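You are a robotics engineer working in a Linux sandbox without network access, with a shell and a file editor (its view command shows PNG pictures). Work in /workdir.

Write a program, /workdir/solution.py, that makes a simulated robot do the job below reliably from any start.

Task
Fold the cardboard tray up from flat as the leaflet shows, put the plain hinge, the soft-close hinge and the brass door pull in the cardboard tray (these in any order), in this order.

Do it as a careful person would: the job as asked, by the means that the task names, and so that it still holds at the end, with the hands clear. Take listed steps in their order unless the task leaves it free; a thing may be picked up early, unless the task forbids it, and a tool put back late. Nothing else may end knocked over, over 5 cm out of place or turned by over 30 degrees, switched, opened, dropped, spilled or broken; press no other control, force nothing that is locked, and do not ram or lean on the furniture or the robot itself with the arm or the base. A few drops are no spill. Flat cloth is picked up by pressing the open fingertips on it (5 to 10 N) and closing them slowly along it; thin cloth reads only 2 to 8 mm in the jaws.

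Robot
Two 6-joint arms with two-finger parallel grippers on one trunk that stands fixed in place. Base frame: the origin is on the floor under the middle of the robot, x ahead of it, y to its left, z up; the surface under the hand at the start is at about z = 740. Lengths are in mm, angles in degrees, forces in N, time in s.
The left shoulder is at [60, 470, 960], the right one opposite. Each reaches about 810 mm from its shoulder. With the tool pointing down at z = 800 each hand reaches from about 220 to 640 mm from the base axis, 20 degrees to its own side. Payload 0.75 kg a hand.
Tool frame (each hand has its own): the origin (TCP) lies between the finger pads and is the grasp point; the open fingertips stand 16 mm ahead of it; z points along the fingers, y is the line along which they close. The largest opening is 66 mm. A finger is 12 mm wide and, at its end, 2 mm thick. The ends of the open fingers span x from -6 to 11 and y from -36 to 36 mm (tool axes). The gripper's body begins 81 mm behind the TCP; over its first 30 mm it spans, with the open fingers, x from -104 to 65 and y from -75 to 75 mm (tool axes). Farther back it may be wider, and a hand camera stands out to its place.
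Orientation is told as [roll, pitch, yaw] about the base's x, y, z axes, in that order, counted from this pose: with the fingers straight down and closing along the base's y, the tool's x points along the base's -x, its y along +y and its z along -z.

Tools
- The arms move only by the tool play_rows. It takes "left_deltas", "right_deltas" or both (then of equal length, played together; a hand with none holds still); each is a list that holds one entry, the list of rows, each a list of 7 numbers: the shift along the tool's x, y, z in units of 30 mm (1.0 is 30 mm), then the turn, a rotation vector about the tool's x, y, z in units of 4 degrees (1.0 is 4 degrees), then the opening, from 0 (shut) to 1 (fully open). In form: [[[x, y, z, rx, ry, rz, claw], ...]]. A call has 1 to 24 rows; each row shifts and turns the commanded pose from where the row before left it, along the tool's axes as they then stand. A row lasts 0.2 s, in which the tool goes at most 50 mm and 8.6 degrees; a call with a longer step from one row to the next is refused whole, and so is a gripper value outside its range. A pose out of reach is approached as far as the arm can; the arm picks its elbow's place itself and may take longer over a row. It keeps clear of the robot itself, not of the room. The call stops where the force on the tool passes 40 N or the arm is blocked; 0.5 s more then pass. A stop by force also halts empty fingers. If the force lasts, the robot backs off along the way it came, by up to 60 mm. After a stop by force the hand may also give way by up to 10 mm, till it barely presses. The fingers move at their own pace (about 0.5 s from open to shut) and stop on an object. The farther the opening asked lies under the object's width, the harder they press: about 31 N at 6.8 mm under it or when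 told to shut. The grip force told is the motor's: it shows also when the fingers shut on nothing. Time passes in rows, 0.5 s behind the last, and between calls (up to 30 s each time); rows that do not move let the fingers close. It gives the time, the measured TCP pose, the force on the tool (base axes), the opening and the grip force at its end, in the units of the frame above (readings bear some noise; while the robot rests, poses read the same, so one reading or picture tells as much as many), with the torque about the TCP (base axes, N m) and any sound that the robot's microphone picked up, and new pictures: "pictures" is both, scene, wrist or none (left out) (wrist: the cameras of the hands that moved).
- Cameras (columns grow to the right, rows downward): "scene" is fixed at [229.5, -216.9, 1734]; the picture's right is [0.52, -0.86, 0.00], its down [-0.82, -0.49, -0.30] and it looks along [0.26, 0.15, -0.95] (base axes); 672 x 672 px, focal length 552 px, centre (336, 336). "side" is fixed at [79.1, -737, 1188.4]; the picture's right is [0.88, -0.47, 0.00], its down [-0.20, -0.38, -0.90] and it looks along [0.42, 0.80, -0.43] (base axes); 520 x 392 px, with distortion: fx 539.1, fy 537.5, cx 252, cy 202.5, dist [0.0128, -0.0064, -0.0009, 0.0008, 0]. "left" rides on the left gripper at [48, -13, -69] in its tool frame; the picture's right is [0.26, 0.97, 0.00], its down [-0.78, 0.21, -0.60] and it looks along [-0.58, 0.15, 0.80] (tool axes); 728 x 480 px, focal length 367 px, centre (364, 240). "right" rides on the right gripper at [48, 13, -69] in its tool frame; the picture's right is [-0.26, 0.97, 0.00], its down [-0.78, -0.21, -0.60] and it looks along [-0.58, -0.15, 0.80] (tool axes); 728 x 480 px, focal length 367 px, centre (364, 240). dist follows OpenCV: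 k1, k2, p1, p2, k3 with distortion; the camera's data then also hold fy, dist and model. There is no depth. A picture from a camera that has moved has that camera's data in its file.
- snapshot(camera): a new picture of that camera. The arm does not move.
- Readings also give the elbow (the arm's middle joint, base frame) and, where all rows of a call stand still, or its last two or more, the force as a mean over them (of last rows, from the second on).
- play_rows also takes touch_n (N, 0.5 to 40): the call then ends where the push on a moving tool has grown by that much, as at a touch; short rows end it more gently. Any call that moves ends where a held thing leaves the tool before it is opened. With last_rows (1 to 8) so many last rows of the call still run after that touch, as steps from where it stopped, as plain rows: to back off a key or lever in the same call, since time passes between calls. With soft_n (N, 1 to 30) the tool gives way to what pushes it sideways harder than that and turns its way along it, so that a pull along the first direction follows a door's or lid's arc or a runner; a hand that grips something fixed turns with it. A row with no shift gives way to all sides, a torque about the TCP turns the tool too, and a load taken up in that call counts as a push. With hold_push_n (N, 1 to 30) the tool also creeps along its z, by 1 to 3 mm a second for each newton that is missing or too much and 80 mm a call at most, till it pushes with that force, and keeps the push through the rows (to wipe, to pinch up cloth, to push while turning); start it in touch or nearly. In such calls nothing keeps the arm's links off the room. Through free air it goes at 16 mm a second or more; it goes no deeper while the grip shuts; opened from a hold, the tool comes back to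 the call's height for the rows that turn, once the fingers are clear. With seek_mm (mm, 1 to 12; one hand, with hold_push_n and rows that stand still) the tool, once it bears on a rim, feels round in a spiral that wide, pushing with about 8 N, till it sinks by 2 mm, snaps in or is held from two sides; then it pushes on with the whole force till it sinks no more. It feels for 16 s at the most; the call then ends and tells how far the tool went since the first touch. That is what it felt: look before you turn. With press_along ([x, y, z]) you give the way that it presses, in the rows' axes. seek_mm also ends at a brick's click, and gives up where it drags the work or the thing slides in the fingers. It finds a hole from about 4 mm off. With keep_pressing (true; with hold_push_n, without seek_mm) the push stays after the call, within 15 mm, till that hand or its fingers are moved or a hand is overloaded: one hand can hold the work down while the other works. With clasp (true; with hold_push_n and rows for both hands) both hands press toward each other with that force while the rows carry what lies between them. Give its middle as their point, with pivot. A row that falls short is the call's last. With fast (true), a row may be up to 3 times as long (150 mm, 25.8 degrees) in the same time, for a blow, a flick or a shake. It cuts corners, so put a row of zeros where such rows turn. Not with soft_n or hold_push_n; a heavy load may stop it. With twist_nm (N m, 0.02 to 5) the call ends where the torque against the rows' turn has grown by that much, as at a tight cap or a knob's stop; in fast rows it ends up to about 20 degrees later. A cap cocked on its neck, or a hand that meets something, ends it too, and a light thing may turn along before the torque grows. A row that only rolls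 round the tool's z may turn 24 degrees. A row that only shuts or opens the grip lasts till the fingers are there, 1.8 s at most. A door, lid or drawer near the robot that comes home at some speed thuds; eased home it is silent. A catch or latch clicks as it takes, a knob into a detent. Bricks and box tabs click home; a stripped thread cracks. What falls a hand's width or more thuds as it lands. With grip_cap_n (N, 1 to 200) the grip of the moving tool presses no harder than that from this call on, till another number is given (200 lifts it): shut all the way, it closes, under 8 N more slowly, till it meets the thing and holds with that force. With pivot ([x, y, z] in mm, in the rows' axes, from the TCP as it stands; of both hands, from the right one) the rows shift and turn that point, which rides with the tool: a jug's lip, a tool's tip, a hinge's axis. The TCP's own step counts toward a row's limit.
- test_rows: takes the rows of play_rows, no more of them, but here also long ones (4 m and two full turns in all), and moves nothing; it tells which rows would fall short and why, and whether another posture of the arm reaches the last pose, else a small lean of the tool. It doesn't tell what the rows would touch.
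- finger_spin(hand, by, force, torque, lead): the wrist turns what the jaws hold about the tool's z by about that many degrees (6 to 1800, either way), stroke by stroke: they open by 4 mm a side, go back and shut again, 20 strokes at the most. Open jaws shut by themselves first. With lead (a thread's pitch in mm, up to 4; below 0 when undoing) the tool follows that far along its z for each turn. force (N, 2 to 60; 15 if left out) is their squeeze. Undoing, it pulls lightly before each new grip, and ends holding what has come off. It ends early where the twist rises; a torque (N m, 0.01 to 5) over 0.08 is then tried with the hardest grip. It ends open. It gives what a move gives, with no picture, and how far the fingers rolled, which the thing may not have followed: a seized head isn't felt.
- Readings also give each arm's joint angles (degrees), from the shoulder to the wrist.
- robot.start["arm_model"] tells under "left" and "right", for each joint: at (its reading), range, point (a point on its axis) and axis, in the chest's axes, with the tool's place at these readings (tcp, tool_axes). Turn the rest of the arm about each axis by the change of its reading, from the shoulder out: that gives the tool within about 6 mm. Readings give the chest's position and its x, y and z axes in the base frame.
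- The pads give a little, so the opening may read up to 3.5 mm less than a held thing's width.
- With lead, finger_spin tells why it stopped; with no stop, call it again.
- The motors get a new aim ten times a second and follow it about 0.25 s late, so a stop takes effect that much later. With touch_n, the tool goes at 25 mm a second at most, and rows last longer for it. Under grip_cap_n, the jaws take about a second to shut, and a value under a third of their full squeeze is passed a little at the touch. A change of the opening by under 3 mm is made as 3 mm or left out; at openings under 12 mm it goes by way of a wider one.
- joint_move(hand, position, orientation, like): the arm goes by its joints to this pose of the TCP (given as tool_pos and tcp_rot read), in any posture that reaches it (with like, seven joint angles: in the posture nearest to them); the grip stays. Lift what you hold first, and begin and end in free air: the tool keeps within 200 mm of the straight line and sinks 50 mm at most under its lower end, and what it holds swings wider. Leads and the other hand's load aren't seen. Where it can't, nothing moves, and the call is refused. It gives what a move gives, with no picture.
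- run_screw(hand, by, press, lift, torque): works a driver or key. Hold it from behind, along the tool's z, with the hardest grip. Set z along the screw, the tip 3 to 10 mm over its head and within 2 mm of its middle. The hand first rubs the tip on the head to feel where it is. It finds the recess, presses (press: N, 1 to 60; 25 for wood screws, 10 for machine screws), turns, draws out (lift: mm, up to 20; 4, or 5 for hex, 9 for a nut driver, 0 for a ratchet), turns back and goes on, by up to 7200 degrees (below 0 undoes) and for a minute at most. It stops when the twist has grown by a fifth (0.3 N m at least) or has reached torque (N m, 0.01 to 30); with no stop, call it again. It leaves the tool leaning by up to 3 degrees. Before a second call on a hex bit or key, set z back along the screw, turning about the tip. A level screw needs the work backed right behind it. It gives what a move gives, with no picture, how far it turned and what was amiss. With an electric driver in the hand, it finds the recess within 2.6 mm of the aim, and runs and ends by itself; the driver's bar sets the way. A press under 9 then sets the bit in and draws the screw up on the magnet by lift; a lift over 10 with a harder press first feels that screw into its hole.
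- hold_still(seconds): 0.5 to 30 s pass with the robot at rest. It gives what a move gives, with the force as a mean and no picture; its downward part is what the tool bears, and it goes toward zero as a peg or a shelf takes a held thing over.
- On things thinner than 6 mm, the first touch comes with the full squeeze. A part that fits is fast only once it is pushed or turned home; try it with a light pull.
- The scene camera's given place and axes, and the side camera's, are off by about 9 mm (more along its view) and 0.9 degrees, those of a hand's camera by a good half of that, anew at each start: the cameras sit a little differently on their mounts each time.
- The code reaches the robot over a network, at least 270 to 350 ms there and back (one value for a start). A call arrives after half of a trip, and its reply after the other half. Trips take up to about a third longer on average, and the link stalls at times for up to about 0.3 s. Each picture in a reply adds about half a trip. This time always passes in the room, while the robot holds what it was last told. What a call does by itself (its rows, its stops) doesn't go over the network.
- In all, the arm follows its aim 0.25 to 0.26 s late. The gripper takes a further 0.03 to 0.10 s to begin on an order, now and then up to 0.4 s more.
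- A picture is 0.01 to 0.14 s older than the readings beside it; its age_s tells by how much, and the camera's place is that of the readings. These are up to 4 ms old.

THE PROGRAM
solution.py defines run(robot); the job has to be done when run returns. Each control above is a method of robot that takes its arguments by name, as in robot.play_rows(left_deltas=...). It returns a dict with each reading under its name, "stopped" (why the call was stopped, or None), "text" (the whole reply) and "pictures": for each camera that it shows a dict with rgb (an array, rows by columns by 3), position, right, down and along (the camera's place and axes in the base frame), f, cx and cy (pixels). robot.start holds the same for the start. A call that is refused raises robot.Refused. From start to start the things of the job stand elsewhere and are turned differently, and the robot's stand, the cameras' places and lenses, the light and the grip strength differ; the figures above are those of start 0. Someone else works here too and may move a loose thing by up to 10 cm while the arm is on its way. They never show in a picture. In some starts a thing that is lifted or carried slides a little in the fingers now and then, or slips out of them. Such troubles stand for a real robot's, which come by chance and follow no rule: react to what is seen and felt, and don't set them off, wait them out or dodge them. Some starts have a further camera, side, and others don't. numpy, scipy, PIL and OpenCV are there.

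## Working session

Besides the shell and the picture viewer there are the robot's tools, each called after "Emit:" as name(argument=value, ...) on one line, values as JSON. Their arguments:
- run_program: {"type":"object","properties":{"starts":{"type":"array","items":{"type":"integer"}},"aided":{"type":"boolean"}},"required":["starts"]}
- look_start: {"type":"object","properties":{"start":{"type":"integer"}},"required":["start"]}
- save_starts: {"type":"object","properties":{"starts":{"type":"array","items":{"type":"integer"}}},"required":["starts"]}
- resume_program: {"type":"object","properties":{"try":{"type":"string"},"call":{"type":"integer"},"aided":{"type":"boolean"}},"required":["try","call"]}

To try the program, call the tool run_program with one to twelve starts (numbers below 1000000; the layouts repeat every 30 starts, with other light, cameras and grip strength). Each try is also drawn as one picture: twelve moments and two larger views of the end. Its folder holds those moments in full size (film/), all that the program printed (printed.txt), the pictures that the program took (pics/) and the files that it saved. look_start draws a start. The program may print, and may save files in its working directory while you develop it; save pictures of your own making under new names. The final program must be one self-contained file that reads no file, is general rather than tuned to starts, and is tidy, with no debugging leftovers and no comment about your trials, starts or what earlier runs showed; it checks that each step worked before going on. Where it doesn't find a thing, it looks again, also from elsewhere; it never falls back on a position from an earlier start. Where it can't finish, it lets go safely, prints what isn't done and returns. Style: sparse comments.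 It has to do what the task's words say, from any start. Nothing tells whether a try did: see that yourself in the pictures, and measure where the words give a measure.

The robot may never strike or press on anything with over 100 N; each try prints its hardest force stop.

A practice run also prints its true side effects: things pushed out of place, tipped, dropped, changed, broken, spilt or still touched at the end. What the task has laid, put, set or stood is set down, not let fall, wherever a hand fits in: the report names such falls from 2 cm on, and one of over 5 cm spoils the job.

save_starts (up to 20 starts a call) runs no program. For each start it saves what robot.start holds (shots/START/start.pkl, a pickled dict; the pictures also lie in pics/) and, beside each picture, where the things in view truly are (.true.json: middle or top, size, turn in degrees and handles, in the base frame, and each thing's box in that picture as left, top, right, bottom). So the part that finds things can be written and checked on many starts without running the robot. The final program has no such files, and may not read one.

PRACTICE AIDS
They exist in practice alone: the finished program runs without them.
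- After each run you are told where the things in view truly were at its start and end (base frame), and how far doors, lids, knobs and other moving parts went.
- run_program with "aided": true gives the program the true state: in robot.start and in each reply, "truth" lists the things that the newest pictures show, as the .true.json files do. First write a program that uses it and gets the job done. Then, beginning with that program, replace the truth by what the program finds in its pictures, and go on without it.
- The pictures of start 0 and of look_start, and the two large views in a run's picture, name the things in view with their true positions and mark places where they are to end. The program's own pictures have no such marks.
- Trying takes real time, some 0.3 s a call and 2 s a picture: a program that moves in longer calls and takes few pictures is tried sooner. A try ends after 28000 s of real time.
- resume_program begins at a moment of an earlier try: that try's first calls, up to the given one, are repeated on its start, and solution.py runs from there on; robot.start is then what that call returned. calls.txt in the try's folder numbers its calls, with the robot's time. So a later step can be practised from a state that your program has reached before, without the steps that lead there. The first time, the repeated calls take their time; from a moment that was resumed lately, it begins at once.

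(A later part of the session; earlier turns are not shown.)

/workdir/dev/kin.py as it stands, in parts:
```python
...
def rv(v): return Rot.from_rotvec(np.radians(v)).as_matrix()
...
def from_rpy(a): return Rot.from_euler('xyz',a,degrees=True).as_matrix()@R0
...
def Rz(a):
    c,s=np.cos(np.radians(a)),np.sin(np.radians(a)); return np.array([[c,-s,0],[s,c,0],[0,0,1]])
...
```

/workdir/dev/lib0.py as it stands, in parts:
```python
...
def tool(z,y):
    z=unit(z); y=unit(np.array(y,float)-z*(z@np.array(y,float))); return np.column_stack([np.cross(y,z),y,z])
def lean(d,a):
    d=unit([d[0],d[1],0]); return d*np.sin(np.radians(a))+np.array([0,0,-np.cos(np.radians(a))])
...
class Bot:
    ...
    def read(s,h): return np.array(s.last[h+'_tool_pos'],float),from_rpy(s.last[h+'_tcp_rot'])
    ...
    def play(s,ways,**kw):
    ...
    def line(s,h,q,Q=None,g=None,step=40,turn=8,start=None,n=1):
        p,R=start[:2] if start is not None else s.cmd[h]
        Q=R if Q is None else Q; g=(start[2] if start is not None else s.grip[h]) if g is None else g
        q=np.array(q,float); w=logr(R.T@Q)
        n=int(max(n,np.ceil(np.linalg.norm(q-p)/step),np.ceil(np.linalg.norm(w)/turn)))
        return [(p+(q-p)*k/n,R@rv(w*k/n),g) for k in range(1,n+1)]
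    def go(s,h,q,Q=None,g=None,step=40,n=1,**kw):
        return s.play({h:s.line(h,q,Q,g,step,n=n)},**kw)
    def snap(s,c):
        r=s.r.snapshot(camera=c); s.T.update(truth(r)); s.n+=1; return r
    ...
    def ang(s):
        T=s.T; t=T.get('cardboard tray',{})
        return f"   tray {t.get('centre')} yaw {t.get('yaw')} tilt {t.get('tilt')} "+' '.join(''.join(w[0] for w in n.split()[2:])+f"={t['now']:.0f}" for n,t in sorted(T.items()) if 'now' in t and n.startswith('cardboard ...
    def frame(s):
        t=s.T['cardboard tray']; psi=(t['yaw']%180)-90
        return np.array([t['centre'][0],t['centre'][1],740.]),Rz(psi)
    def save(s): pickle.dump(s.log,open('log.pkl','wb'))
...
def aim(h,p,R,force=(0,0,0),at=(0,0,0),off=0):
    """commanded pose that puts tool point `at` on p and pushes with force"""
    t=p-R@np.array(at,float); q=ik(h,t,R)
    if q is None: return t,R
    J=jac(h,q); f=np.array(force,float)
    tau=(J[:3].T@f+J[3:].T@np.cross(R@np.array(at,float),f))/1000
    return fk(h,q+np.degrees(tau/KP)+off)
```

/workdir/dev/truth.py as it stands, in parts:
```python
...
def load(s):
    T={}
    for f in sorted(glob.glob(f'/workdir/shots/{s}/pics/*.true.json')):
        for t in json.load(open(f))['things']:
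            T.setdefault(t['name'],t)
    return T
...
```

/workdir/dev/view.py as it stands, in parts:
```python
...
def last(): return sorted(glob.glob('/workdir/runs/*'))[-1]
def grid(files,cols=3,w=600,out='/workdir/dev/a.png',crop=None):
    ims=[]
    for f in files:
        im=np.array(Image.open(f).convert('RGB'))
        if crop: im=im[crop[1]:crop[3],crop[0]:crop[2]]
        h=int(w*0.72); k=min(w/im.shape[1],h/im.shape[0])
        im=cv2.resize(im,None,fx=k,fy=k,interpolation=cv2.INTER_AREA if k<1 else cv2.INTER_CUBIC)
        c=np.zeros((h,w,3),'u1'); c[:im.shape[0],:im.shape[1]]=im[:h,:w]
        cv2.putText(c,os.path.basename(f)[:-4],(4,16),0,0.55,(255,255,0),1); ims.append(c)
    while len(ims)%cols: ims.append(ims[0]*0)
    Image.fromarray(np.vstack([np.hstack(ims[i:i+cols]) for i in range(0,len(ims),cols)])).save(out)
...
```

```bash
cd /workdir; cat > solution.py <<'EOF'
import sys,os; sys.path.insert(0,'/workdir/dev')
from lib0 import *
np.set_printoptions(precision=1,suppress=True)
def run(robot):
    b=Bot(robot); L=pickle.load(open('/workdir/runs/007_start18/log.pkl','rb')); b.cmd=L[-1]['cmd']; b.snap('scene')
    c,F=b.frame(); X,Y=F[:,0],F[:,1]; Z=np.array([0,0,1.])
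    W=lambda x,y,z: c+F@[x,y,z]
    RR=tool(lean(Y,35),Y)
    tip=np.array([2,-33,16.])
    def rep(tag,cam='side'):
        b.snap(cam); p,R=b.read('right'); print(tag,np.round(F.T@(p+R@tip-c)),b.last['right_ft_force'],b.ang()[33:])
    def arc(a,r=53,f=3,y0=-160):
        d=-Y*np.cos(np.radians(a))+Z*np.sin(np.radians(a))
        return aim('right',W(0,y0,1)+d*r+Z*4,RR,-d*f,tip)
    for a in (35,50,65):
        b.go('right',*arc(a),n=3); rep(f'arc {a}')
    b.go('right',*aim('right',W(0,-235,60),RR,(0,0,0),tip),n=3); rep('free')
    robot.hold_still(seconds=5); rep('wait')
    b.go('right',*aim('right',W(0,-235,4),RR,(0,0,0),tip),n=3)
    b.go('right',*aim('right',W(0,-185,4),RR,(0,0,0),tip),n=5); rep('under')
    b.go('right',*aim('right',W(0,-145,4),RR,(0,0,0),tip),n=5); rep('under')
    b.save()
EOF
```

```text
(no output)
```

Emit:
resume_program(try="runs/007_start18", call=19, aided=true)

```text
start 18: the program ran to its end; ended at 49 s after 16 calls; force stops 0; side effects: fittings is still touched; fittings right inner is still touched; picture: runs/012_start18/film.png
truly, at the start (base frame, mm): cardboard tray middle [444.0, -6.0, 741.0], turned -80.0 degrees; plain hinge middle [343.0, -306.0, 750.0], turned -1.0 degrees; cardboard tray inside top [448.0, -5.0, 742.0], turned -80.0 degrees; soft-close hinge middle [554.0, -272.0, 754.0], turned -169.0 degrees; brass door pull middle [368.0, 429.0, 754.0], turned -5.0 degrees; cardboard tray right front ear middle [374.0, -156.0, 741.0], turned to 0.0 degrees (shut 90.0, open 0.0); cardboard tray right outer wall middle [467.0, -136.0, 741.0], turned to 0.0 degrees (shut 90.0, open 0.0); cardboard tray right wall top middle [472.0, -164.0, 741.0], turned to 0.0 degrees (shut 90.0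, open 0.0); cardboard tray left front ear middle [326.0, 110.0, 741.0], turned to 0.0 degrees (shut 90.0, open 0.0); cardboard tray right inner wall middle [477.0, -191.0, 741.0], turned to 0.0 degrees (shut 90.0, open 0.0); cardboard tray left outer wall middle [421.0, 124.0, 741.0], turned to 0.0 degrees (shut 90.0, open 0.0); cardboard tray left wall top middle [416.0, 152.0, 741.0], turned to 0.0 degrees (shut 90.0, open 0.0); cardboard tray front wall middle [349.0, -23.0, 741.0], turned to 0.0 degrees (shut 90.0, open 0.0); cardboard tray left inner wall middle [411.0, 179.0, 741.0], turned to 0.0 degrees (shut 90.0, open 0.0); cardboard tray right back ear middle [562.0, -122.0, 741.0], turned to 0.0 degrees (shut 90.0, open 0.0); cardboard tray left back ear middle [515.0, 144.0, 741.0], turned to 0.0 degrees (shut 90.0, open 0.0)
truly, at the end (base frame, mm): cardboard tray middle [444.0, -4.0, 741.0], turned -80.0 degrees; plain hinge middle [343.0, -306.0, 750.0], turned -1.0 degrees; cardboard tray inside top [448.0, -4.0, 742.0], turned -80.0 degrees; soft-close hinge middle [554.0, -272.0, 754.0], turned -169.0 degrees; brass door pull middle [368.0, 429.0, 754.0], turned -5.0 degrees; cardboard tray right outer wall middle [467.0, -133.0, 748.0], turned to 16.0 degrees (shut 90.0, open 0.0); cardboard tray right wall top middle [472.0, -160.0, 756.0], turned to 12.8 degrees (shut 90.0, open 0.0); cardboard tray right inner wall middle [475.0, -178.0, 777.0], turned to 20.0 degrees (shut 90.0, open 0.0); cardboard tray left outer wall middle [421.0, 126.0, 741.0], turned to 0.2 degrees (shut 90.0, open 0.0); cardboard tray right back ear middle [562.0, -120.0, 741.0], turned to -0.0 degrees (shut 90.0, open 0.0); cardboard tray front wall middle [349.0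, -22.0, 741.0], turned to 0.0 degrees (shut 90.0, open 0.0); cardboard tray right front ear middle [374.0, -154.0, 741.0], turned to 0.0 degrees (shut 90.0, open 0.0); cardboard tray left wall top middle [416.0, 153.0, 741.0], turned to -0.0 degrees (shut 90.0, open 0.0); cardboard tray back wall middle [540.0, 13.0, 741.0], turned to 0.0 degrees (shut 90.0, open 0.0); cardboard tray left front ear middle [326.0, 112.0, 741.0], turned to 0.0 degrees (shut 90.0, open 0.0); cardboard tray left back ear middle [514.0, 145.0, 741.0], turned to 0.0 degrees (shut 90.0, open 0.0)
truly, parts that move: cardboard tray right front ear turns from 90 (shut) to 0 (open) degrees: 0 at the start, 0 to 0 on the way, 0 at the end; cardboard tray right outer wall turns from 90 (shut) to 0 (open) degrees: 0 at the start, -0.1 to 16 on the way, 16 at the end; cardboard tray right wall top turns from 90 (shut) to 0 (open) degrees: 0 at the start, 0 to 19.1 on the way, 12.8 at the end; cardboard tray left front ear turns from 90 (shut) to 0 (open) degrees: 0 at the start, 0 to 0 on the way, 0 at the end; cardboard tray right inner wall turns from 90 (shut) to 0 (open) degrees: 0 at the start, 0 to 32.2 on the way, 20 at the end; cardboard tray left outer wall turns from 90 (shut) to 0 (open) degrees: 0 at the start, 0 to 0.2 on the way, 0.2 at the end; cardboard tray left wall top turns from 90 (shut) to 0 (open) degrees: 0 at the start, 0 to 0 on the way, -0 at the end; cardboard tray front wall turns from 90 (shut) to 0 (open) degrees: 0 at the start, 0 to 0 on the way, 0 at the end
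arc 35 [   0. -208.   26.] [2.9, -4.6, -5.4] -80.0 tilt 0 riw=13 row=2 rwt=13
arc 50 [   0. -201.   34.] [2.9, -3.9, -4.2] -80.0 tilt 0 riw=21 rwt=19
arc 65 [  -0. -194.   41.] [-0.9, -5.7, -1.3] -80.0 tilt 0 riw=32 rwt=19
free [   1. -232.   51.] [8.3, 3.3, -5.2] -80.0 tilt 0 riw=11 rwt=4
wait [   1. -232.   51.] [8.3, 3.3, -5.2] -80.0 tilt 0 riw=11 rwt=4
under [  -1. -187.    5.] [-7.7, -4.5, 3.6] -80.0 tilt 0 riw=17 row=3 rwt=10
under [   3. -153.    5.] [-8.4, -6.9, 3.1] -80.0 tilt 0 riw=20 row=16 rwt=13
```

```bash
cd /workdir; cat > solution.py <<'EOF'
import sys,os; sys.path.insert(0,'/workdir/dev')
from lib0 import *
np.set_printoptions(precision=1,suppress=True)
def run(robot):
    b=Bot(robot); L=pickle.load(open('/workdir/runs/012_start18/log.pkl','rb')); b.cmd=L[-1]['cmd']; b.snap('scene')
    c,F=b.frame(); X,Y=F[:,0],F[:,1]; Z=np.array([0,0,1.])
    W=lambda x,y,z: c+F@[x,y,z]
    RR=tool(lean(Y,45),Y)
    tip=np.array([2,0,16.])
    def rep(tag,cam='side'):
        b.snap(cam); p,R=b.read('right'); print(tag,np.round(F.T@(p+R@tip-c)),b.last['right_ft_force'],b.ang()[33:])
    def arc(a,r=40,f=0,y0=-104):
        d=-Y*np.cos(np.radians(a))+Z*np.sin(np.radians(a))
        return aim('right',W(0,y0,1)+d*r+Z*3,RR,-d*f,tip)
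    b.go('right',b.cmd['right'][0]-Y*90+Z*5); rep('out')
    b.go('right',*aim('right',W(0,-240,10),RR,(0,0,0),tip),g=0)
    b.go('left',b.cmd['left'][0]+Z*80); b.go('left',*aim('left',W(0,95,30),b.cmd['left'][1],(0,0,0),(0,0,16)))
    b.go('left',*aim('left',W(0,95,2),b.cmd['left'][1],(0,0,-14),(0,0,16)),step=10)
    b.go('right',*aim('right',W(0,-144,8),RR,(0,0,0),tip),step=15); rep('in')
    for a in (50,70,90,110,130,150):
        b.play({'right':[(*arc(k),0) for k in range(20,a+1,10)]}); rep(f'push {a}')
        b.play({'right':[(*arc(k),0) for k in range(a,9,-10)]}); rep('free')
    robot.hold_still(seconds=20); rep('wait')
    b.save()
EOF; grep -c . runs/012_start18/calls.txt; tail -3 runs/012_start18/calls.txt
```

```text
bash: warning: here-document at line 39 delimited by end-of-file (wanted `EOF')
```

```bash
cd /workdir; sed -i '$ d' solution.py; tail -3 solution.py; python3 -c "import ast;ast.parse(open('solution.py').read())"; tail -3 runs/012_start18/calls.txt
```

```text
        b.play({'right':[(*arc(k),0) for k in range(a,9,-10)]}); rep('free')
    robot.hold_still(seconds=20); rep('wait')
    b.save()
33 45.9 s snapshot
34 47.9 s play_rows
35 48.2 s snapshot
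```

Emit:
resume_program(try="runs/012_start18", call=35, aided=true)

```text
start 18: the program ran to its end; ended at 120 s after 35 calls; force stops 0; side effects: fittings is still touched; picture: runs/013_start18/film.png
truly, at the start (base frame, mm): cardboard tray middle [444.0, -6.0, 741.0], turned -80.0 degrees; plain hinge middle [343.0, -306.0, 750.0], turned -1.0 degrees; cardboard tray inside top [448.0, -5.0, 742.0], turned -80.0 degrees; soft-close hinge middle [554.0, -272.0, 754.0], turned -169.0 degrees; brass door pull middle [368.0, 429.0, 754.0], turned -5.0 degrees; cardboard tray right front ear middle [374.0, -156.0, 741.0], turned to 0.0 degrees (shut 90.0, open 0.0); cardboard tray right outer wall middle [467.0, -136.0, 741.0], turned to 0.0 degrees (shut 90.0, open 0.0); cardboard tray right wall top middle [472.0, -164.0, 741.0], turned to 0.0 degrees (shut 90.0, open 0.0); cardboard tray left front ear middle [326.0, 110.0, 741.0], turned to 0.0 degrees (shut 90.0, open 0.0); cardboard tray right inner wall middle [477.0, -191.0, 741.0], turned to 0.0 degrees (shut 90.0, open 0.0); cardboard tray left outer wall middle [421.0, 124.0, 741.0], turned to 0.0 degrees (shut 90.0, open 0.0); cardboard tray left wall top middle [416.0, 152.0, 741.0], turned to 0.0 degrees (shut 90.0, open 0.0); cardboard tray front wall middle [349.0, -23.0, 741.0], turned to 0.0 degrees (shut 90.0, open 0.0); cardboard tray left inner wall middle [411.0, 179.0, 741.0], turned to 0.0 degrees (shut 90.0, open 0.0); cardboard tray right back ear middle [562.0, -122.0, 741.0], turned to 0.0 degrees (shut 90.0, open 0.0); cardboard tray left back ear middle [515.0, 144.0, 741.0], turned to 0.0 degrees (shut 90.0, open 0.0)
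truly, at the end (base frame, mm): cardboard tray middle [450.0, 2.0, 741.0], turned -76.0 degrees; plain hinge middle [343.0, -306.0, 750.0], turned -1.0 degrees; cardboard tray inside top [454.0, 3.0, 742.0], turned -76.0 degrees; soft-close hinge middle [554.0, -272.0, 754.0], turned -169.0 degrees; brass door pull middle [368.0, 429.0, 754.0], turned -5.0 degrees; cardboard tray left outer wall middle [418.0, 130.0, 741.0], turned to 0.1 degrees (shut 90.0, open 0.0); cardboard tray right outer wall middle [477.0, -108.0, 766.0], turned to 73.2 degrees (shut 90.0, open 0.0); cardboard tray right wall top middle [479.0, -115.0, 793.0], turned to 7.2 degrees (shut 90.0, open 0.0); cardboard tray right inner wall middle [479.0, -114.0, 821.0], turned to 13.0 degrees (shut 90.0, open 0.0); cardboard tray left wall top middle [412.0, 158.0, 741.0], turned to -0.0 degrees (shut 90.0, open 0.0); cardboard tray right front ear middle [390.0, -152.0, 741.0], turned to 0.2 degrees (shut 90.0, open 0.0); cardboard tray left inner wall middle [405.0, 185.0, 741.0], turned to -0.0 degrees (shut 90.0, open 0.0); cardboard tray left front ear middle [325.0, 110.0, 741.0], turned to 0.3 degrees (shut 90.0, open 0.0); cardboard tray left back ear middle [510.0, 156.0, 741.0], turned to 0.0 degrees (shut 90.0, open 0.0); cardboard tray right back ear middle [575.0, -106.0, 741.0], turned to 0.2 degrees (shut 90.0, open 0.0); cardboard tray front wall middle [356.0, -21.0, 741.0], turned to 0.1 degrees (shut 90.0, open 0.0)
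truly, parts that move: cardboard tray right front ear turns from 90 (shut) to 0 (open) degrees: 0 at the start, 0 to 0.2 on the way, 0.2 at the end; cardboard tray right outer wall turns from 90 (shut) to 0 (open) degrees: 0 at the start, -0.2 to 138.9 on the way, 73.2 at the end; cardboard tray right wall top turns from 90 (shut) to 0 (open) degrees: 0 at the start, 0 to 19.1 on the way, 7.2 at the end; cardboard tray left front ear turns from 90 (shut) to 0 (open) degrees: 0 at the start, 0 to 0.4 on the way, 0.3 at the end; cardboard tray right inner wall turns from 90 (shut) to 0 (open) degrees: 0 at the start, 0 to 32.2 on the way, 13 at the end; cardboard tray left outer wall turns from 90 (shut) to 0 (open) degrees: 0 at the start, 0 to 0.2 on the way, 0.1 at the end; cardboard tray left wall top turns from 90 (shut) to 0 (open) degrees: 0 at the start, 0 to 0 on the way, -0 at the end; cardboard tray front wall turns from 90 (shut) to 0 (open) degrees: 0 at the start, 0 to 0.1 on the way, 0.1 at the end
out [   1. -207.   22.] [10.3, 3.7, -5.6] -80.0 tilt 0 riw=13 row=3 rwt=7
in [  24. -198.   11.] [-5.8, -18.9, 9.3] 76.0 tilt 0 riw=21 rwt=6
push 50 [   5. -148.   24.] [1.2, -4.7, -3.5] 76.0 tilt 0 riw=24 row=28 rwt=18
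free [   3. -146.   15.] [-4.0, -3.9, 4.5] 76.0 tilt 0 riw=23 row=28 rwt=16
push 70 [  -1. -124.   30.] [-0.3, -2.5, -4.4] 76.0 tilt 0 riw=13 row=58 rwt=9
free [   1. -140.   15.] [-2.6, -1.9, 4.5] 76.0 tilt 0 riw=14 row=40 rwt=8
push 90 [  -3. -109.   33.] [-1.1, -3.4, 0.3] 76.0 tilt 0 riw=13 row=79 rwt=7
free [   2. -138.   17.] [-0.4, -0.8, 3.3] 76.0 tilt 0 riw=13 row=42 rwt=7
push 110 [ -0. -97.  37.] [-4.4, -4.7, 0.8] 76.0 tilt 0 riw=13 row=98 rwt=7
free [   1. -138.   16.] [-1.2, -1.1, 3.5] 76.0 tilt 0 riw=13 row=49 rwt=7
push 130 [  2. -82.  36.] [-8.0, -5.5, 4.2] 76.0 tilt 0 riw=13 row=119 rwt=7
free [   2. -139.   16.] [-0.9, -0.6, 3.4] 76.0 tilt 0 riw=13 row=61 rwt=7
push 150 [  1. -69.  29.] [-8.6, -5.2, 4.2] 76.0 tilt 0 riw=13 row=139 rwt=7
free [   2. -138.   17.] [1.4, 0.2, 3.1] 76.0 tilt 0 riw=13 row=73 rwt=7
wait [   2. -138.   17.] [1.4, 0.2, 3.1] 76.0 tilt 0 riw=13 row=73 rwt=7
```

```bash
cd /workdir; cat > solution.py <<'EOF'
import sys,os; sys.path.insert(0,'/workdir/dev')
from lib0 import *
np.set_printoptions(precision=1,suppress=True)
def run(robot):
    b=Bot(robot); L=pickle.load(open('/workdir/runs/013_start18/log.pkl','rb')); b.cmd=L[-1]['cmd']; b.snap('scene')
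    c,F=b.frame(); X,Y=F[:,0],F[:,1]; Z=np.array([0,0,1.])
    W=lambda x,y,z: c+F@[x,y,z]
    RR=tool(lean(Y,45),Y)
    tip=np.array([2,0,16.])
    def rep(tag,cam='side'):
        b.snap(cam); p,R=b.read('right'); print(tag,np.round(F.T@(p+R@tip-c)),b.last['right_ft_force'],b.ang()[8:])
    def arc(a,r=40,f=0,y0=-104):
        d=-Y*np.cos(np.radians(a))+Z*np.sin(np.radians(a))
        return aim('right',W(0,y0,1)+d*r+Z*3,RR,-d*f,tip)
    for a,t in ((150,20),(170,0),(190,0),(210,0),(210,10)):
        b.play({'right':[(*arc(k),0) for k in range(20,a+1,10)]}); rep(f'push {a}')
        if t: robot.hold_still(seconds=t)
        b.play({'right':[(*arc(k),0) for k in range(a,29,-10)]}); rep(f'free after {t}')
    b.go('right',b.cmd['right'][0]+[-40,-100,80])
    b.go('left',b.cmd['left'][0]+[-70,40,0],step=8); b.go('left',b.cmd['left'][0]+[0,0,120]); rep('dragged')
    b.save()
EOF
tail -1 runs/013_start18/calls.txt
python3 - <<'EOF'
import pickle,numpy as np,cv2
from PIL import Image
outs=[]
for s in range(30):
    st=pickle.load(open(f'/workdir/shots/{s}/start.pkl','rb')); p=st['pictures']['scene']
    k=3.5
    y,x=np.meshgrid(550-np.arange(314)*k,850-np.arange(214)*k)
    P=np.stack([x,y,x*0+740],-1)-p['position']
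    z=P@p['along']; X=p['cx']+p['f']*(P@p['right'])/z; Y=p['cy']+p['f']*(P@p['down'])/z
    im=cv2.remap(p['rgb'],X.astype('f4'),Y.astype('f4'),cv2.INTER_LINEAR)
    for xx in (300,): cv2.line(im,(0,int((850-xx)/k)),(314,int((850-xx)/k)),(255,0,0),1)
    cv2.rectangle(im,(int((550-213)/k),int((850-513)/k)),(int((550+213)/k),int((850-267)/k)),(0,255,0),1)
    cv2.putText(im,str(s),(3,15),0,0.5,(255,255,0),1); outs.append(im)
Image.fromarray(np.vstack([np.hstack(outs[i*5:(i+1)*5]) for i in range(6)])).save('/workdir/dev/a.png')
EOF
```

```text
70 119.8 s snapshot
```

Emit:
resume_program(try="runs/013_start18", call=70, aided=true)

```text
start 18: the program ran to its end; ended at 207 s after 27 calls; force stops 0; side effects: none; picture: runs/014_start18/film.png
truly, at the start (base frame, mm): cardboard tray middle [444.0, -6.0, 741.0], turned -80.0 degrees; plain hinge middle [343.0, -306.0, 750.0], turned -1.0 degrees; cardboard tray inside top [448.0, -5.0, 742.0], turned -80.0 degrees; soft-close hinge middle [554.0, -272.0, 754.0], turned -169.0 degrees; brass door pull middle [368.0, 429.0, 754.0], turned -5.0 degrees; cardboard tray right front ear middle [374.0, -156.0, 741.0], turned to 0.0 degrees (shut 90.0, open 0.0); cardboard tray right outer wall middle [467.0, -136.0, 741.0], turned to 0.0 degrees (shut 90.0, open 0.0); cardboard tray right wall top middle [472.0, -164.0, 741.0], turned to 0.0 degrees (shut 90.0, open 0.0); cardboard tray left front ear middle [326.0, 110.0, 741.0], turned to 0.0 degrees (shut 90.0, open 0.0); cardboard tray right inner wall middle [477.0, -191.0, 741.0], turned to 0.0 degrees (shut 90.0, open 0.0); cardboard tray left outer wall middle [421.0, 124.0, 741.0], turned to 0.0 degrees (shut 90.0, open 0.0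); cardboard tray left wall top middle [416.0, 152.0, 741.0], turned to 0.0 degrees (shut 90.0, open 0.0); cardboard tray front wall middle [349.0, -23.0, 741.0], turned to 0.0 degrees (shut 90.0, open 0.0); cardboard tray left inner wall middle [411.0, 179.0, 741.0], turned to 0.0 degrees (shut 90.0, open 0.0); cardboard tray right back ear middle [562.0, -122.0, 741.0], turned to 0.0 degrees (shut 90.0, open 0.0); cardboard tray left back ear middle [515.0, 144.0, 741.0], turned to 0.0 degrees (shut 90.0, open 0.0)
truly, at the end (base frame, mm): cardboard tray middle [390.0, 43.0, 741.0], turned -71.0 degrees; plain hinge middle [343.0, -306.0, 750.0], turned -1.0 degrees; cardboard tray inside top [394.0, 44.0, 742.0], turned -71.0 degrees; soft-close hinge middle [554.0, -272.0, 754.0], turned -169.0 degrees; brass door pull middle [368.0, 429.0, 754.0], turned -5.0 degrees; cardboard tray left outer wall middle [347.0, 167.0, 741.0], turned to 0.1 degrees (shut 90.0, open 0.0); cardboard tray left wall top middle [337.0, 194.0, 741.0], turned to -0.0 degrees (shut 90.0, open 0.0); cardboard tray left inner wall middle [328.0, 221.0, 741.0], turned to -0.0 degrees (shut 90.0, open 0.0); cardboard tray left front ear middle [255.0, 139.0, 741.0], turned to 0.1 degrees (shut 90.0, open 0.0); cardboard tray left back ear middle [436.0, 202.0, 741.0], turned to 0.0 degrees (shut 90.0, open 0.0); cardboard tray front wall middle [298.0, 11.0, 741.0], turned to 0.2 degrees (shut 90.0, open 0.0); cardboard tray back wall middle [482.0, 75.0, 741.0], turned to 0.2 degrees (shut 90.0, open 0.0); cardboard tray right inner wall middle [417.0, -33.0, 819.0], turned to 9.7 degrees (shut 90.0, open 0.0); cardboard tray right front ear middle [344.0, -116.0, 741.0], turned to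 0.0 degrees (shut 90.0, open 0.0); cardboard tray right wall top middle [421.0, -45.0, 794.0], turned to 4.7 degrees (shut 90.0, open 0.0); cardboard tray right outer wall middle [423.0, -51.0, 766.0], turned to 103.4 degrees (shut 90.0, open 0.0)
truly, parts that move: cardboard tray right front ear turns from 90 (shut) to 0 (open) degrees: 0 at the start, 0 to 0.3 on the way, 0 at the end; cardboard tray right outer wall turns from 90 (shut) to 0 (open) degrees: 0 at the start, -0.2 to 172 on the way, 103.4 at the end; cardboard tray right wall top turns from 90 (shut) to 0 (open) degrees: 0 at the start, 0 to 18.5 on the way, 4.7 at the end; cardboard tray left front ear turns from 90 (shut) to 0 (open) degrees: 0 at the start, 0 to 0.4 on the way, 0.1 at the end; cardboard tray right inner wall turns from 90 (shut) to 0 (open) degrees: 0 at the start, 0 to 23.9 on the way, 9.7 at the end; cardboard tray left outer wall turns from 90 (shut) to 0 (open) degrees: 0 at the start, 0 to 0.2 on the way, 0.1 at the end; cardboard tray left wall top turns from 90 (shut) to 0 (open) degrees: 0 at the start, 0 to 0 on the way, -0 at the end; cardboard tray front wall turns from 90 (shut) to 0 (open) degrees: 0 at the start, 0 to 0.3 on the way, 0.2 at the end
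push 150 [  0. -71.  26.] [-9.5, -6.1, 4.7] [450.0, 2.0, 741.0] yaw -76.0 tilt 0 riw=13 row=145 rwt=7
free after 20 [   3. -133.   27.] [4.9, 2.3, 1.0] [451.0, 2.0, 741.0] yaw -76.0 tilt 0 riw=13 row=88 rwt=7
push 170 [ -0. -64.  13.] [-8.2, -5.5, 4.7] [451.0, 2.0, 741.0] yaw -76.0 tilt 0 riw=13 row=164 rwt=7
free after 0 [   3. -136.   27.] [1.1, 0.5, 1.6] [451.0, 2.0, 741.0] yaw -76.0 tilt 0 riw=13 row=95 rwt=7
push 190 [  1. -63.   7.] [-12.8, -10.5, 14.0] [451.0, 2.0, 741.0] yaw -76.0 tilt 0 riw=10 row=172 rwt=4
free after 0 [   4. -136.   28.] [1.5, 0.1, 2.5] [451.0, 2.0, 741.0] yaw -76.0 tilt 0 riw=10 row=101 rwt=5
push 210 [  4. -61.   7.] [-17.4, -15.0, 26.0] [453.0, 3.0, 741.0] yaw -75.0 tilt 0 riw=10 row=172 rwt=4
free after 0 [   4. -135.   28.] [3.5, 2.0, 1.5] [454.0, 3.0, 741.0] yaw -75.0 tilt 0 riw=10 row=104 rwt=5
push 210 [  3. -62.   7.] [-16.2, -13.5, 24.6] [455.0, 4.0, 741.0] yaw -74.0 tilt 0 riw=10 row=172 rwt=4
free after 10 [   4. -137.   28.] [2.4, 2.2, 1.8] [456.0, 4.0, 741.0] yaw -74.0 tilt 0 riw=10 row=106 rwt=5
dragged [ -61. -226.  100.] [6.8, 1.6, -4.4] [390.0, 43.0, 741.0] yaw -71.0 tilt 0 riw=10 row=103 rwt=5
```

View /workdir/dev/a.png

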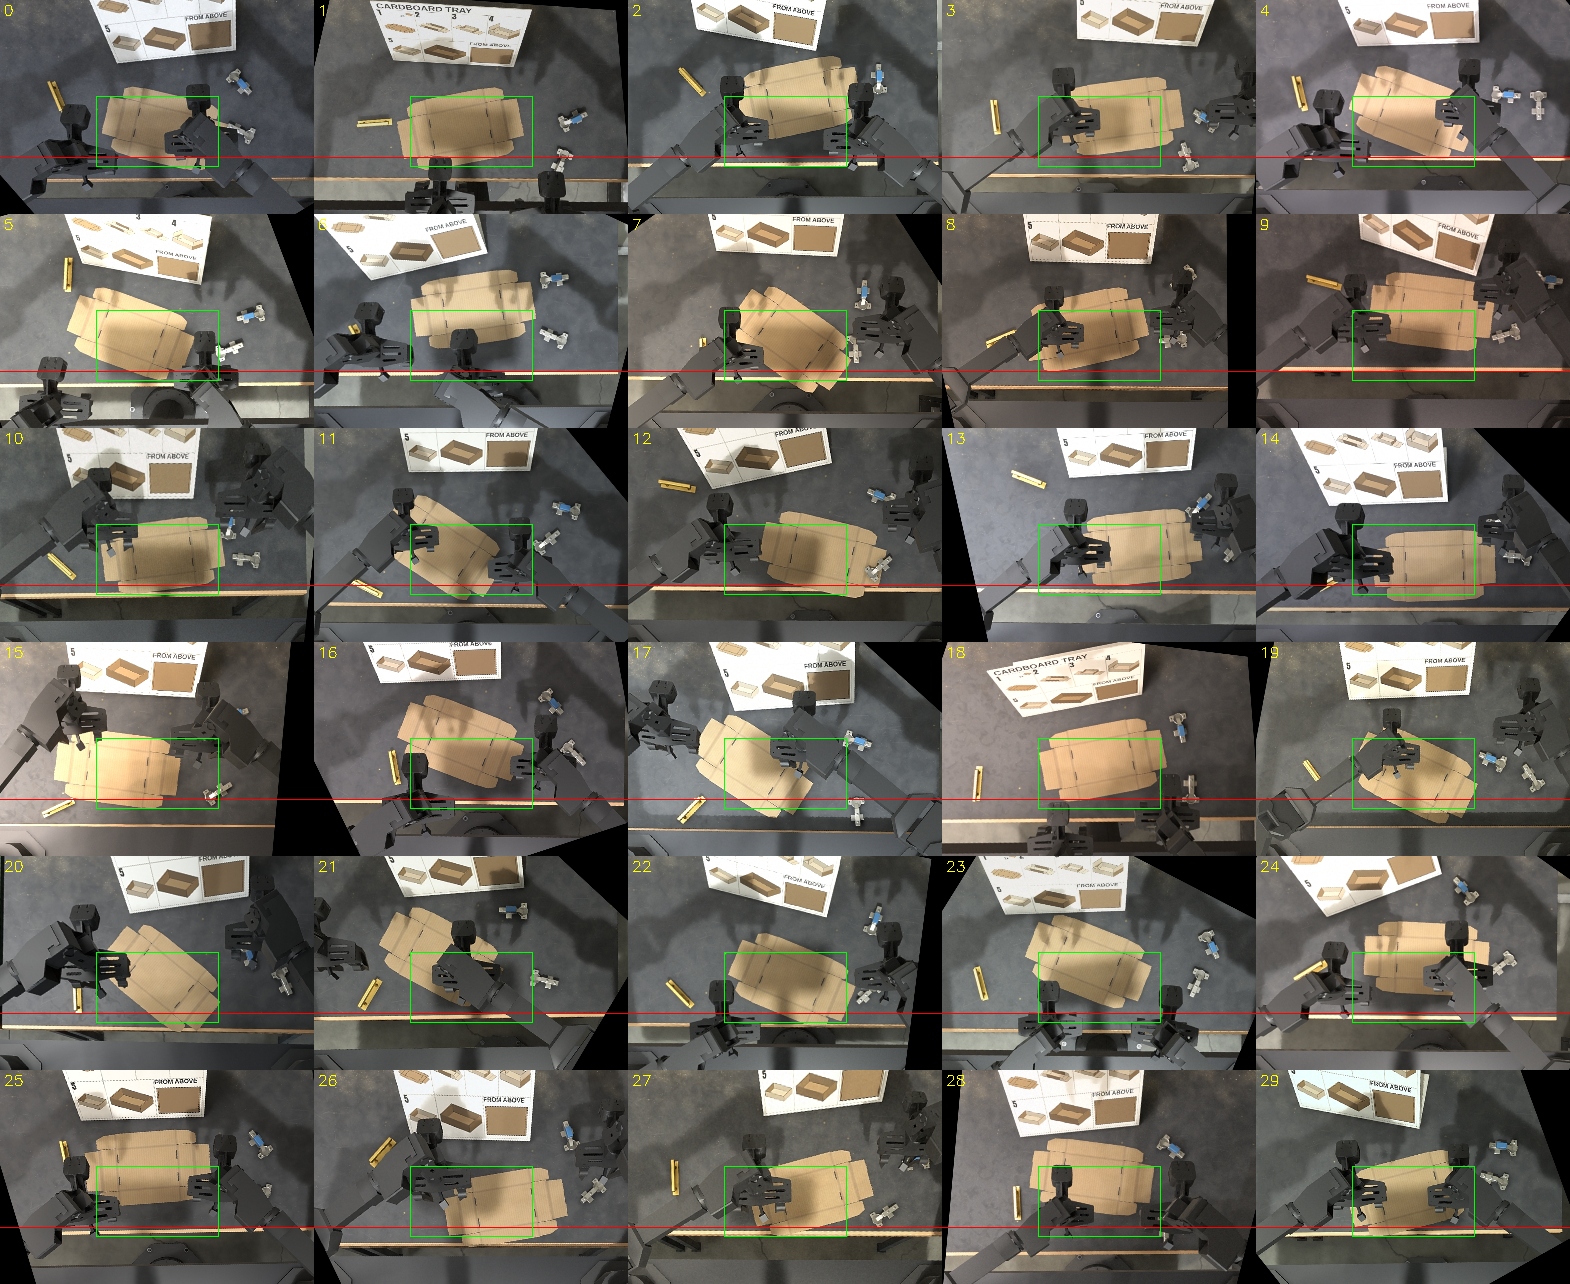

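```bash
cd /workdir/dev; cat > cal1.py <<'EOF'
import pickle,glob,sys,numpy as np,cv2
from kin import *
from PIL import Image
np.set_printoptions(precision=1,suppress=True,linewidth=200)
Q=[(123.5,0),(123.5,103.4),(121.5,104.5),(119,147.5),(106,170.3),(77.5,170.3),(73,166.5),(73,159),(69.5,159),(66.5,213.6),(53,213.6),(51,215.3),(24,215.3),(22,213.6),(0,213.6)]
def model(Q=Q):
    P=[];N=[];I=[]
    for sx in (1,-1):
        for sy in (1,-1):
            segs=[(k,a,b) for k,(a,b) in enumerate(zip(Q,Q[1:])) if np.hypot(a[0]-b[0],a[1]-b[1])>9]
            segs+=[(20,(23,99.6),(52,99.6)),(21,(52,102.8),(23,102.8))]
            for k,a,b in segs:
                a,b=np.array(a,float),np.array(b,float); L=np.linalg.norm(b-a); d=(b-a)/L; n=np.array([d[1],-d[0]])
                if k>=20: n=-n
                m=max(2,int(L/5))
                for t in np.linspace(2,L-2,m):
                    p=a+d*t; P.append([p[0]*sx,p[1]*sy,1.7]); N.append([n[0]*sx,n[1]*sy,0]); I.append(k)
    return np.array(P),np.array(N),np.array(I)
def proj(P,C,R,p):
    c=(P-C)@R; return np.c_[p['cx']+p['f']*c[:,0]/c[:,2],p['cy']+p['f']*c[:,1]/c[:,2]],c[:,2]
def fit(p,c,F,mask,dbg=None):
    P,N,I=model(); P=c+P@F.T; N=N@F.T
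    rgb=cv2.GaussianBlur(p['rgb'].astype('f4'),(0,0),0.8)
    card=np.clip(((rgb[...,0]-rgb[...,2])/(rgb.sum(2)+30)-0.06)/0.06,0,1)
    red=np.log(rgb[...,0]+25)
    C0=p['position']; R0_=np.column_stack([p['right'],p['down'],p['along']]); x=np.zeros(6)
    pose=lambda x:(C0+x[:3],rv(x[3:])@R0_)
    for w in (50,40,30,20,12,8,5,4,3):
        C,R=pose(x); u,z=proj(P,C,R,p); n=proj(P+N*0.5,C,R,p)[0]-u; t=proj(P+np.cross(N,[0,0,1])*0.5,C,R,p)[0]-u
        t/=np.linalg.norm(t,axis=1)[:,None]; n-=t*(n*t).sum(1)[:,None]; sc=np.linalg.norm(n,axis=1)*2; n/=np.linalg.norm(n,axis=1)[:,None]
        s=np.arange(-w-3,w+3.01,0.5); G=(u[:,None]+n[:,None]*s[None,:,None]).astype('f4')
        g=lambda im,bv=0:cv2.remap(im,G[...,0],G[...,1],cv2.INTER_LINEAR,borderValue=bv)
        r,k,m=g(red),g(card),g(mask,1)
        score=(r[:,4:-8]-r[:,8:-4])*k[:,:-12]*(np.maximum(m[:,:-12],m[:,12:])<0.01)*np.where(I[:,None]<20,1-k[:,12:],1)
        j=score.argmax(1); best=score.max(1); ok=(z>30)&(best>0.12)&(j>0)&(j<score.shape[1]-1)&((I<20)|(w<10))
        j=np.clip(j,1,score.shape[1]-2); ii=np.arange(len(j)); a,b_,c_=score[ii,j-1],score[ii,j],score[ii,j+1]
        d=s[j+6]+0.25*(a-c_)/np.minimum(a-2*b_+c_,-1e-6)
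        if ok.sum()<15: return None
        tgt=u+n*d[:,None]
        for it in range(4):
            res=lambda x:((proj(P[ok],*pose(x),p)[0]-tgt[ok])*n[ok]).sum(1)
            e=res(x); J=np.column_stack([(res(x+np.eye(6)[i]*1e-3)-e)/1e-3 for i in range(6)])
            W=1/(1+(e/(w/4))**2)/(max(w/5,1))**2; Pr=np.diag(1/np.array([12,12,12,4,4,4.])**2)
            H=J.T@(J*W[:,None])+Pr; x=x-np.linalg.solve(H,J.T@(W*e)+Pr@x)
    if dbg is not None:
        im=p['rgb'].copy(); im[mask>0]//=2
        for a,o,zz in zip(proj(P,*pose(x),p)[0],ok,z):
            if zz>30: cv2.circle(im,(int(a[0]),int(a[1])),2,(0,255,0) if o else (255,0,0),-1)
        dbg.append(im)
    return x,ok.sum(),np.median(np.abs(e)),I[ok],-e/sc[ok],np.sqrt(np.diag(np.linalg.inv(H)))
if __name__=='__main__':
    out=[];dbg=[];E={}
    for d in sorted(glob.glob('/workdir/runs/005*')):
        L=[e for e in pickle.load(open(d+'/log.pkl','rb')) if e['kw'].get('pictures')]
        t=[t for e in L for t in e['rep']['truth'] if t['name']=='cardboard tray'][0]
        c=np.array([*t['centre'][:2],740.]); F=Rz(t['yaw']%180-90)
        for h in ('left','right'):
            st=np.array([e['rep']['pictures'][h]['rgb'].max(2) for e in L]); mask=(np.percentile(st,90,axis=0)<95).astype('u1')
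            mask=cv2.dilate(cv2.morphologyEx(mask,cv2.MORPH_OPEN,np.ones((5,5),'u1')),np.ones((7,7),'u1')).astype('f4')
            np.save(f'/tmp/mask_{d[-2:]}_{h}.npy',mask)
            X=[]
            for e in L:
                r=e['rep']; p=r['pictures'][h]; f=fit(p,c,F,mask,dbg)
                if f and f[1]>60 and f[2]<0.8:
                    X.append(f[0]); out.append(dict(run=d,h=h,x=f[0],sd=f[5],q=np.array(r[h+'_joint angles'])[[0,1,3,4,5,6]],p=np.array(r[h+'_tool_pos']),R=from_rpy(r[h+'_tcp_rot']),C=p['position'],RC=np.column_stack([p['right'],p['down'],p['along']])))
                    for i,v in zip(f[3],f[4]): E.setdefault(i,[]).append(v)
            X=np.array(X); print(d[-8:],h,len(X),'mean',X.mean(0),'sd',X.std(0))
    print({int(k):round(float(np.median(v)),2) for k,v in sorted(E.items())})
    pickle.dump(out,open('/tmp/cal.pkl','wb'))
    Image.fromarray(np.vstack([np.hstack([cv2.resize(dbg[(i*3+j)*15],(480,316)) for j in range(3)]) for i in range(3)])).save('a.png')
EOF
python3 cal1.py
```

```text
5_start1 left 22 mean [-7.8  0.7 -1.7  2.  -2.8 -3.7] sd [5.2 4.5 1.6 0.7 0.6 0.7]
5_start1 right 22 mean [-1.4  3.3  7.4  2.3  0.2 -2.1] sd [1.9 2.6 1.8 0.6 0.6 0.3]
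_start18 left 20 mean [-0.6 -7.4 -2.8  0.5 -1.   0.2] sd [1.9 1.9 2.  0.7 0.4 0.3]
_start18 right 20 mean [ 0.8  4.1 -0.6  0.4  0.1 -1.3] sd [2.4 0.7 1.2 0.4 0.3 0.1]
5_start8 left 20 mean [-0.5  8.1 -6.  -1.4 -0.9  1. ] sd [8.3 3.2 2.4 0.7 0.6 0.5]
5_start8 right 23 mean [ 4.4  3.2 -6.1 -0.1  0.1  0.4] sd [2.5 3.7 1.9 0.5 0.4 0.2]
{0: -0.04, 2: 0.23, 3: -0.25, 4: 0.22, 8: -0.05, 9: -0.09, 11: 0.13, 13: -0.06, 20: -0.08, 21: -0.03}
```

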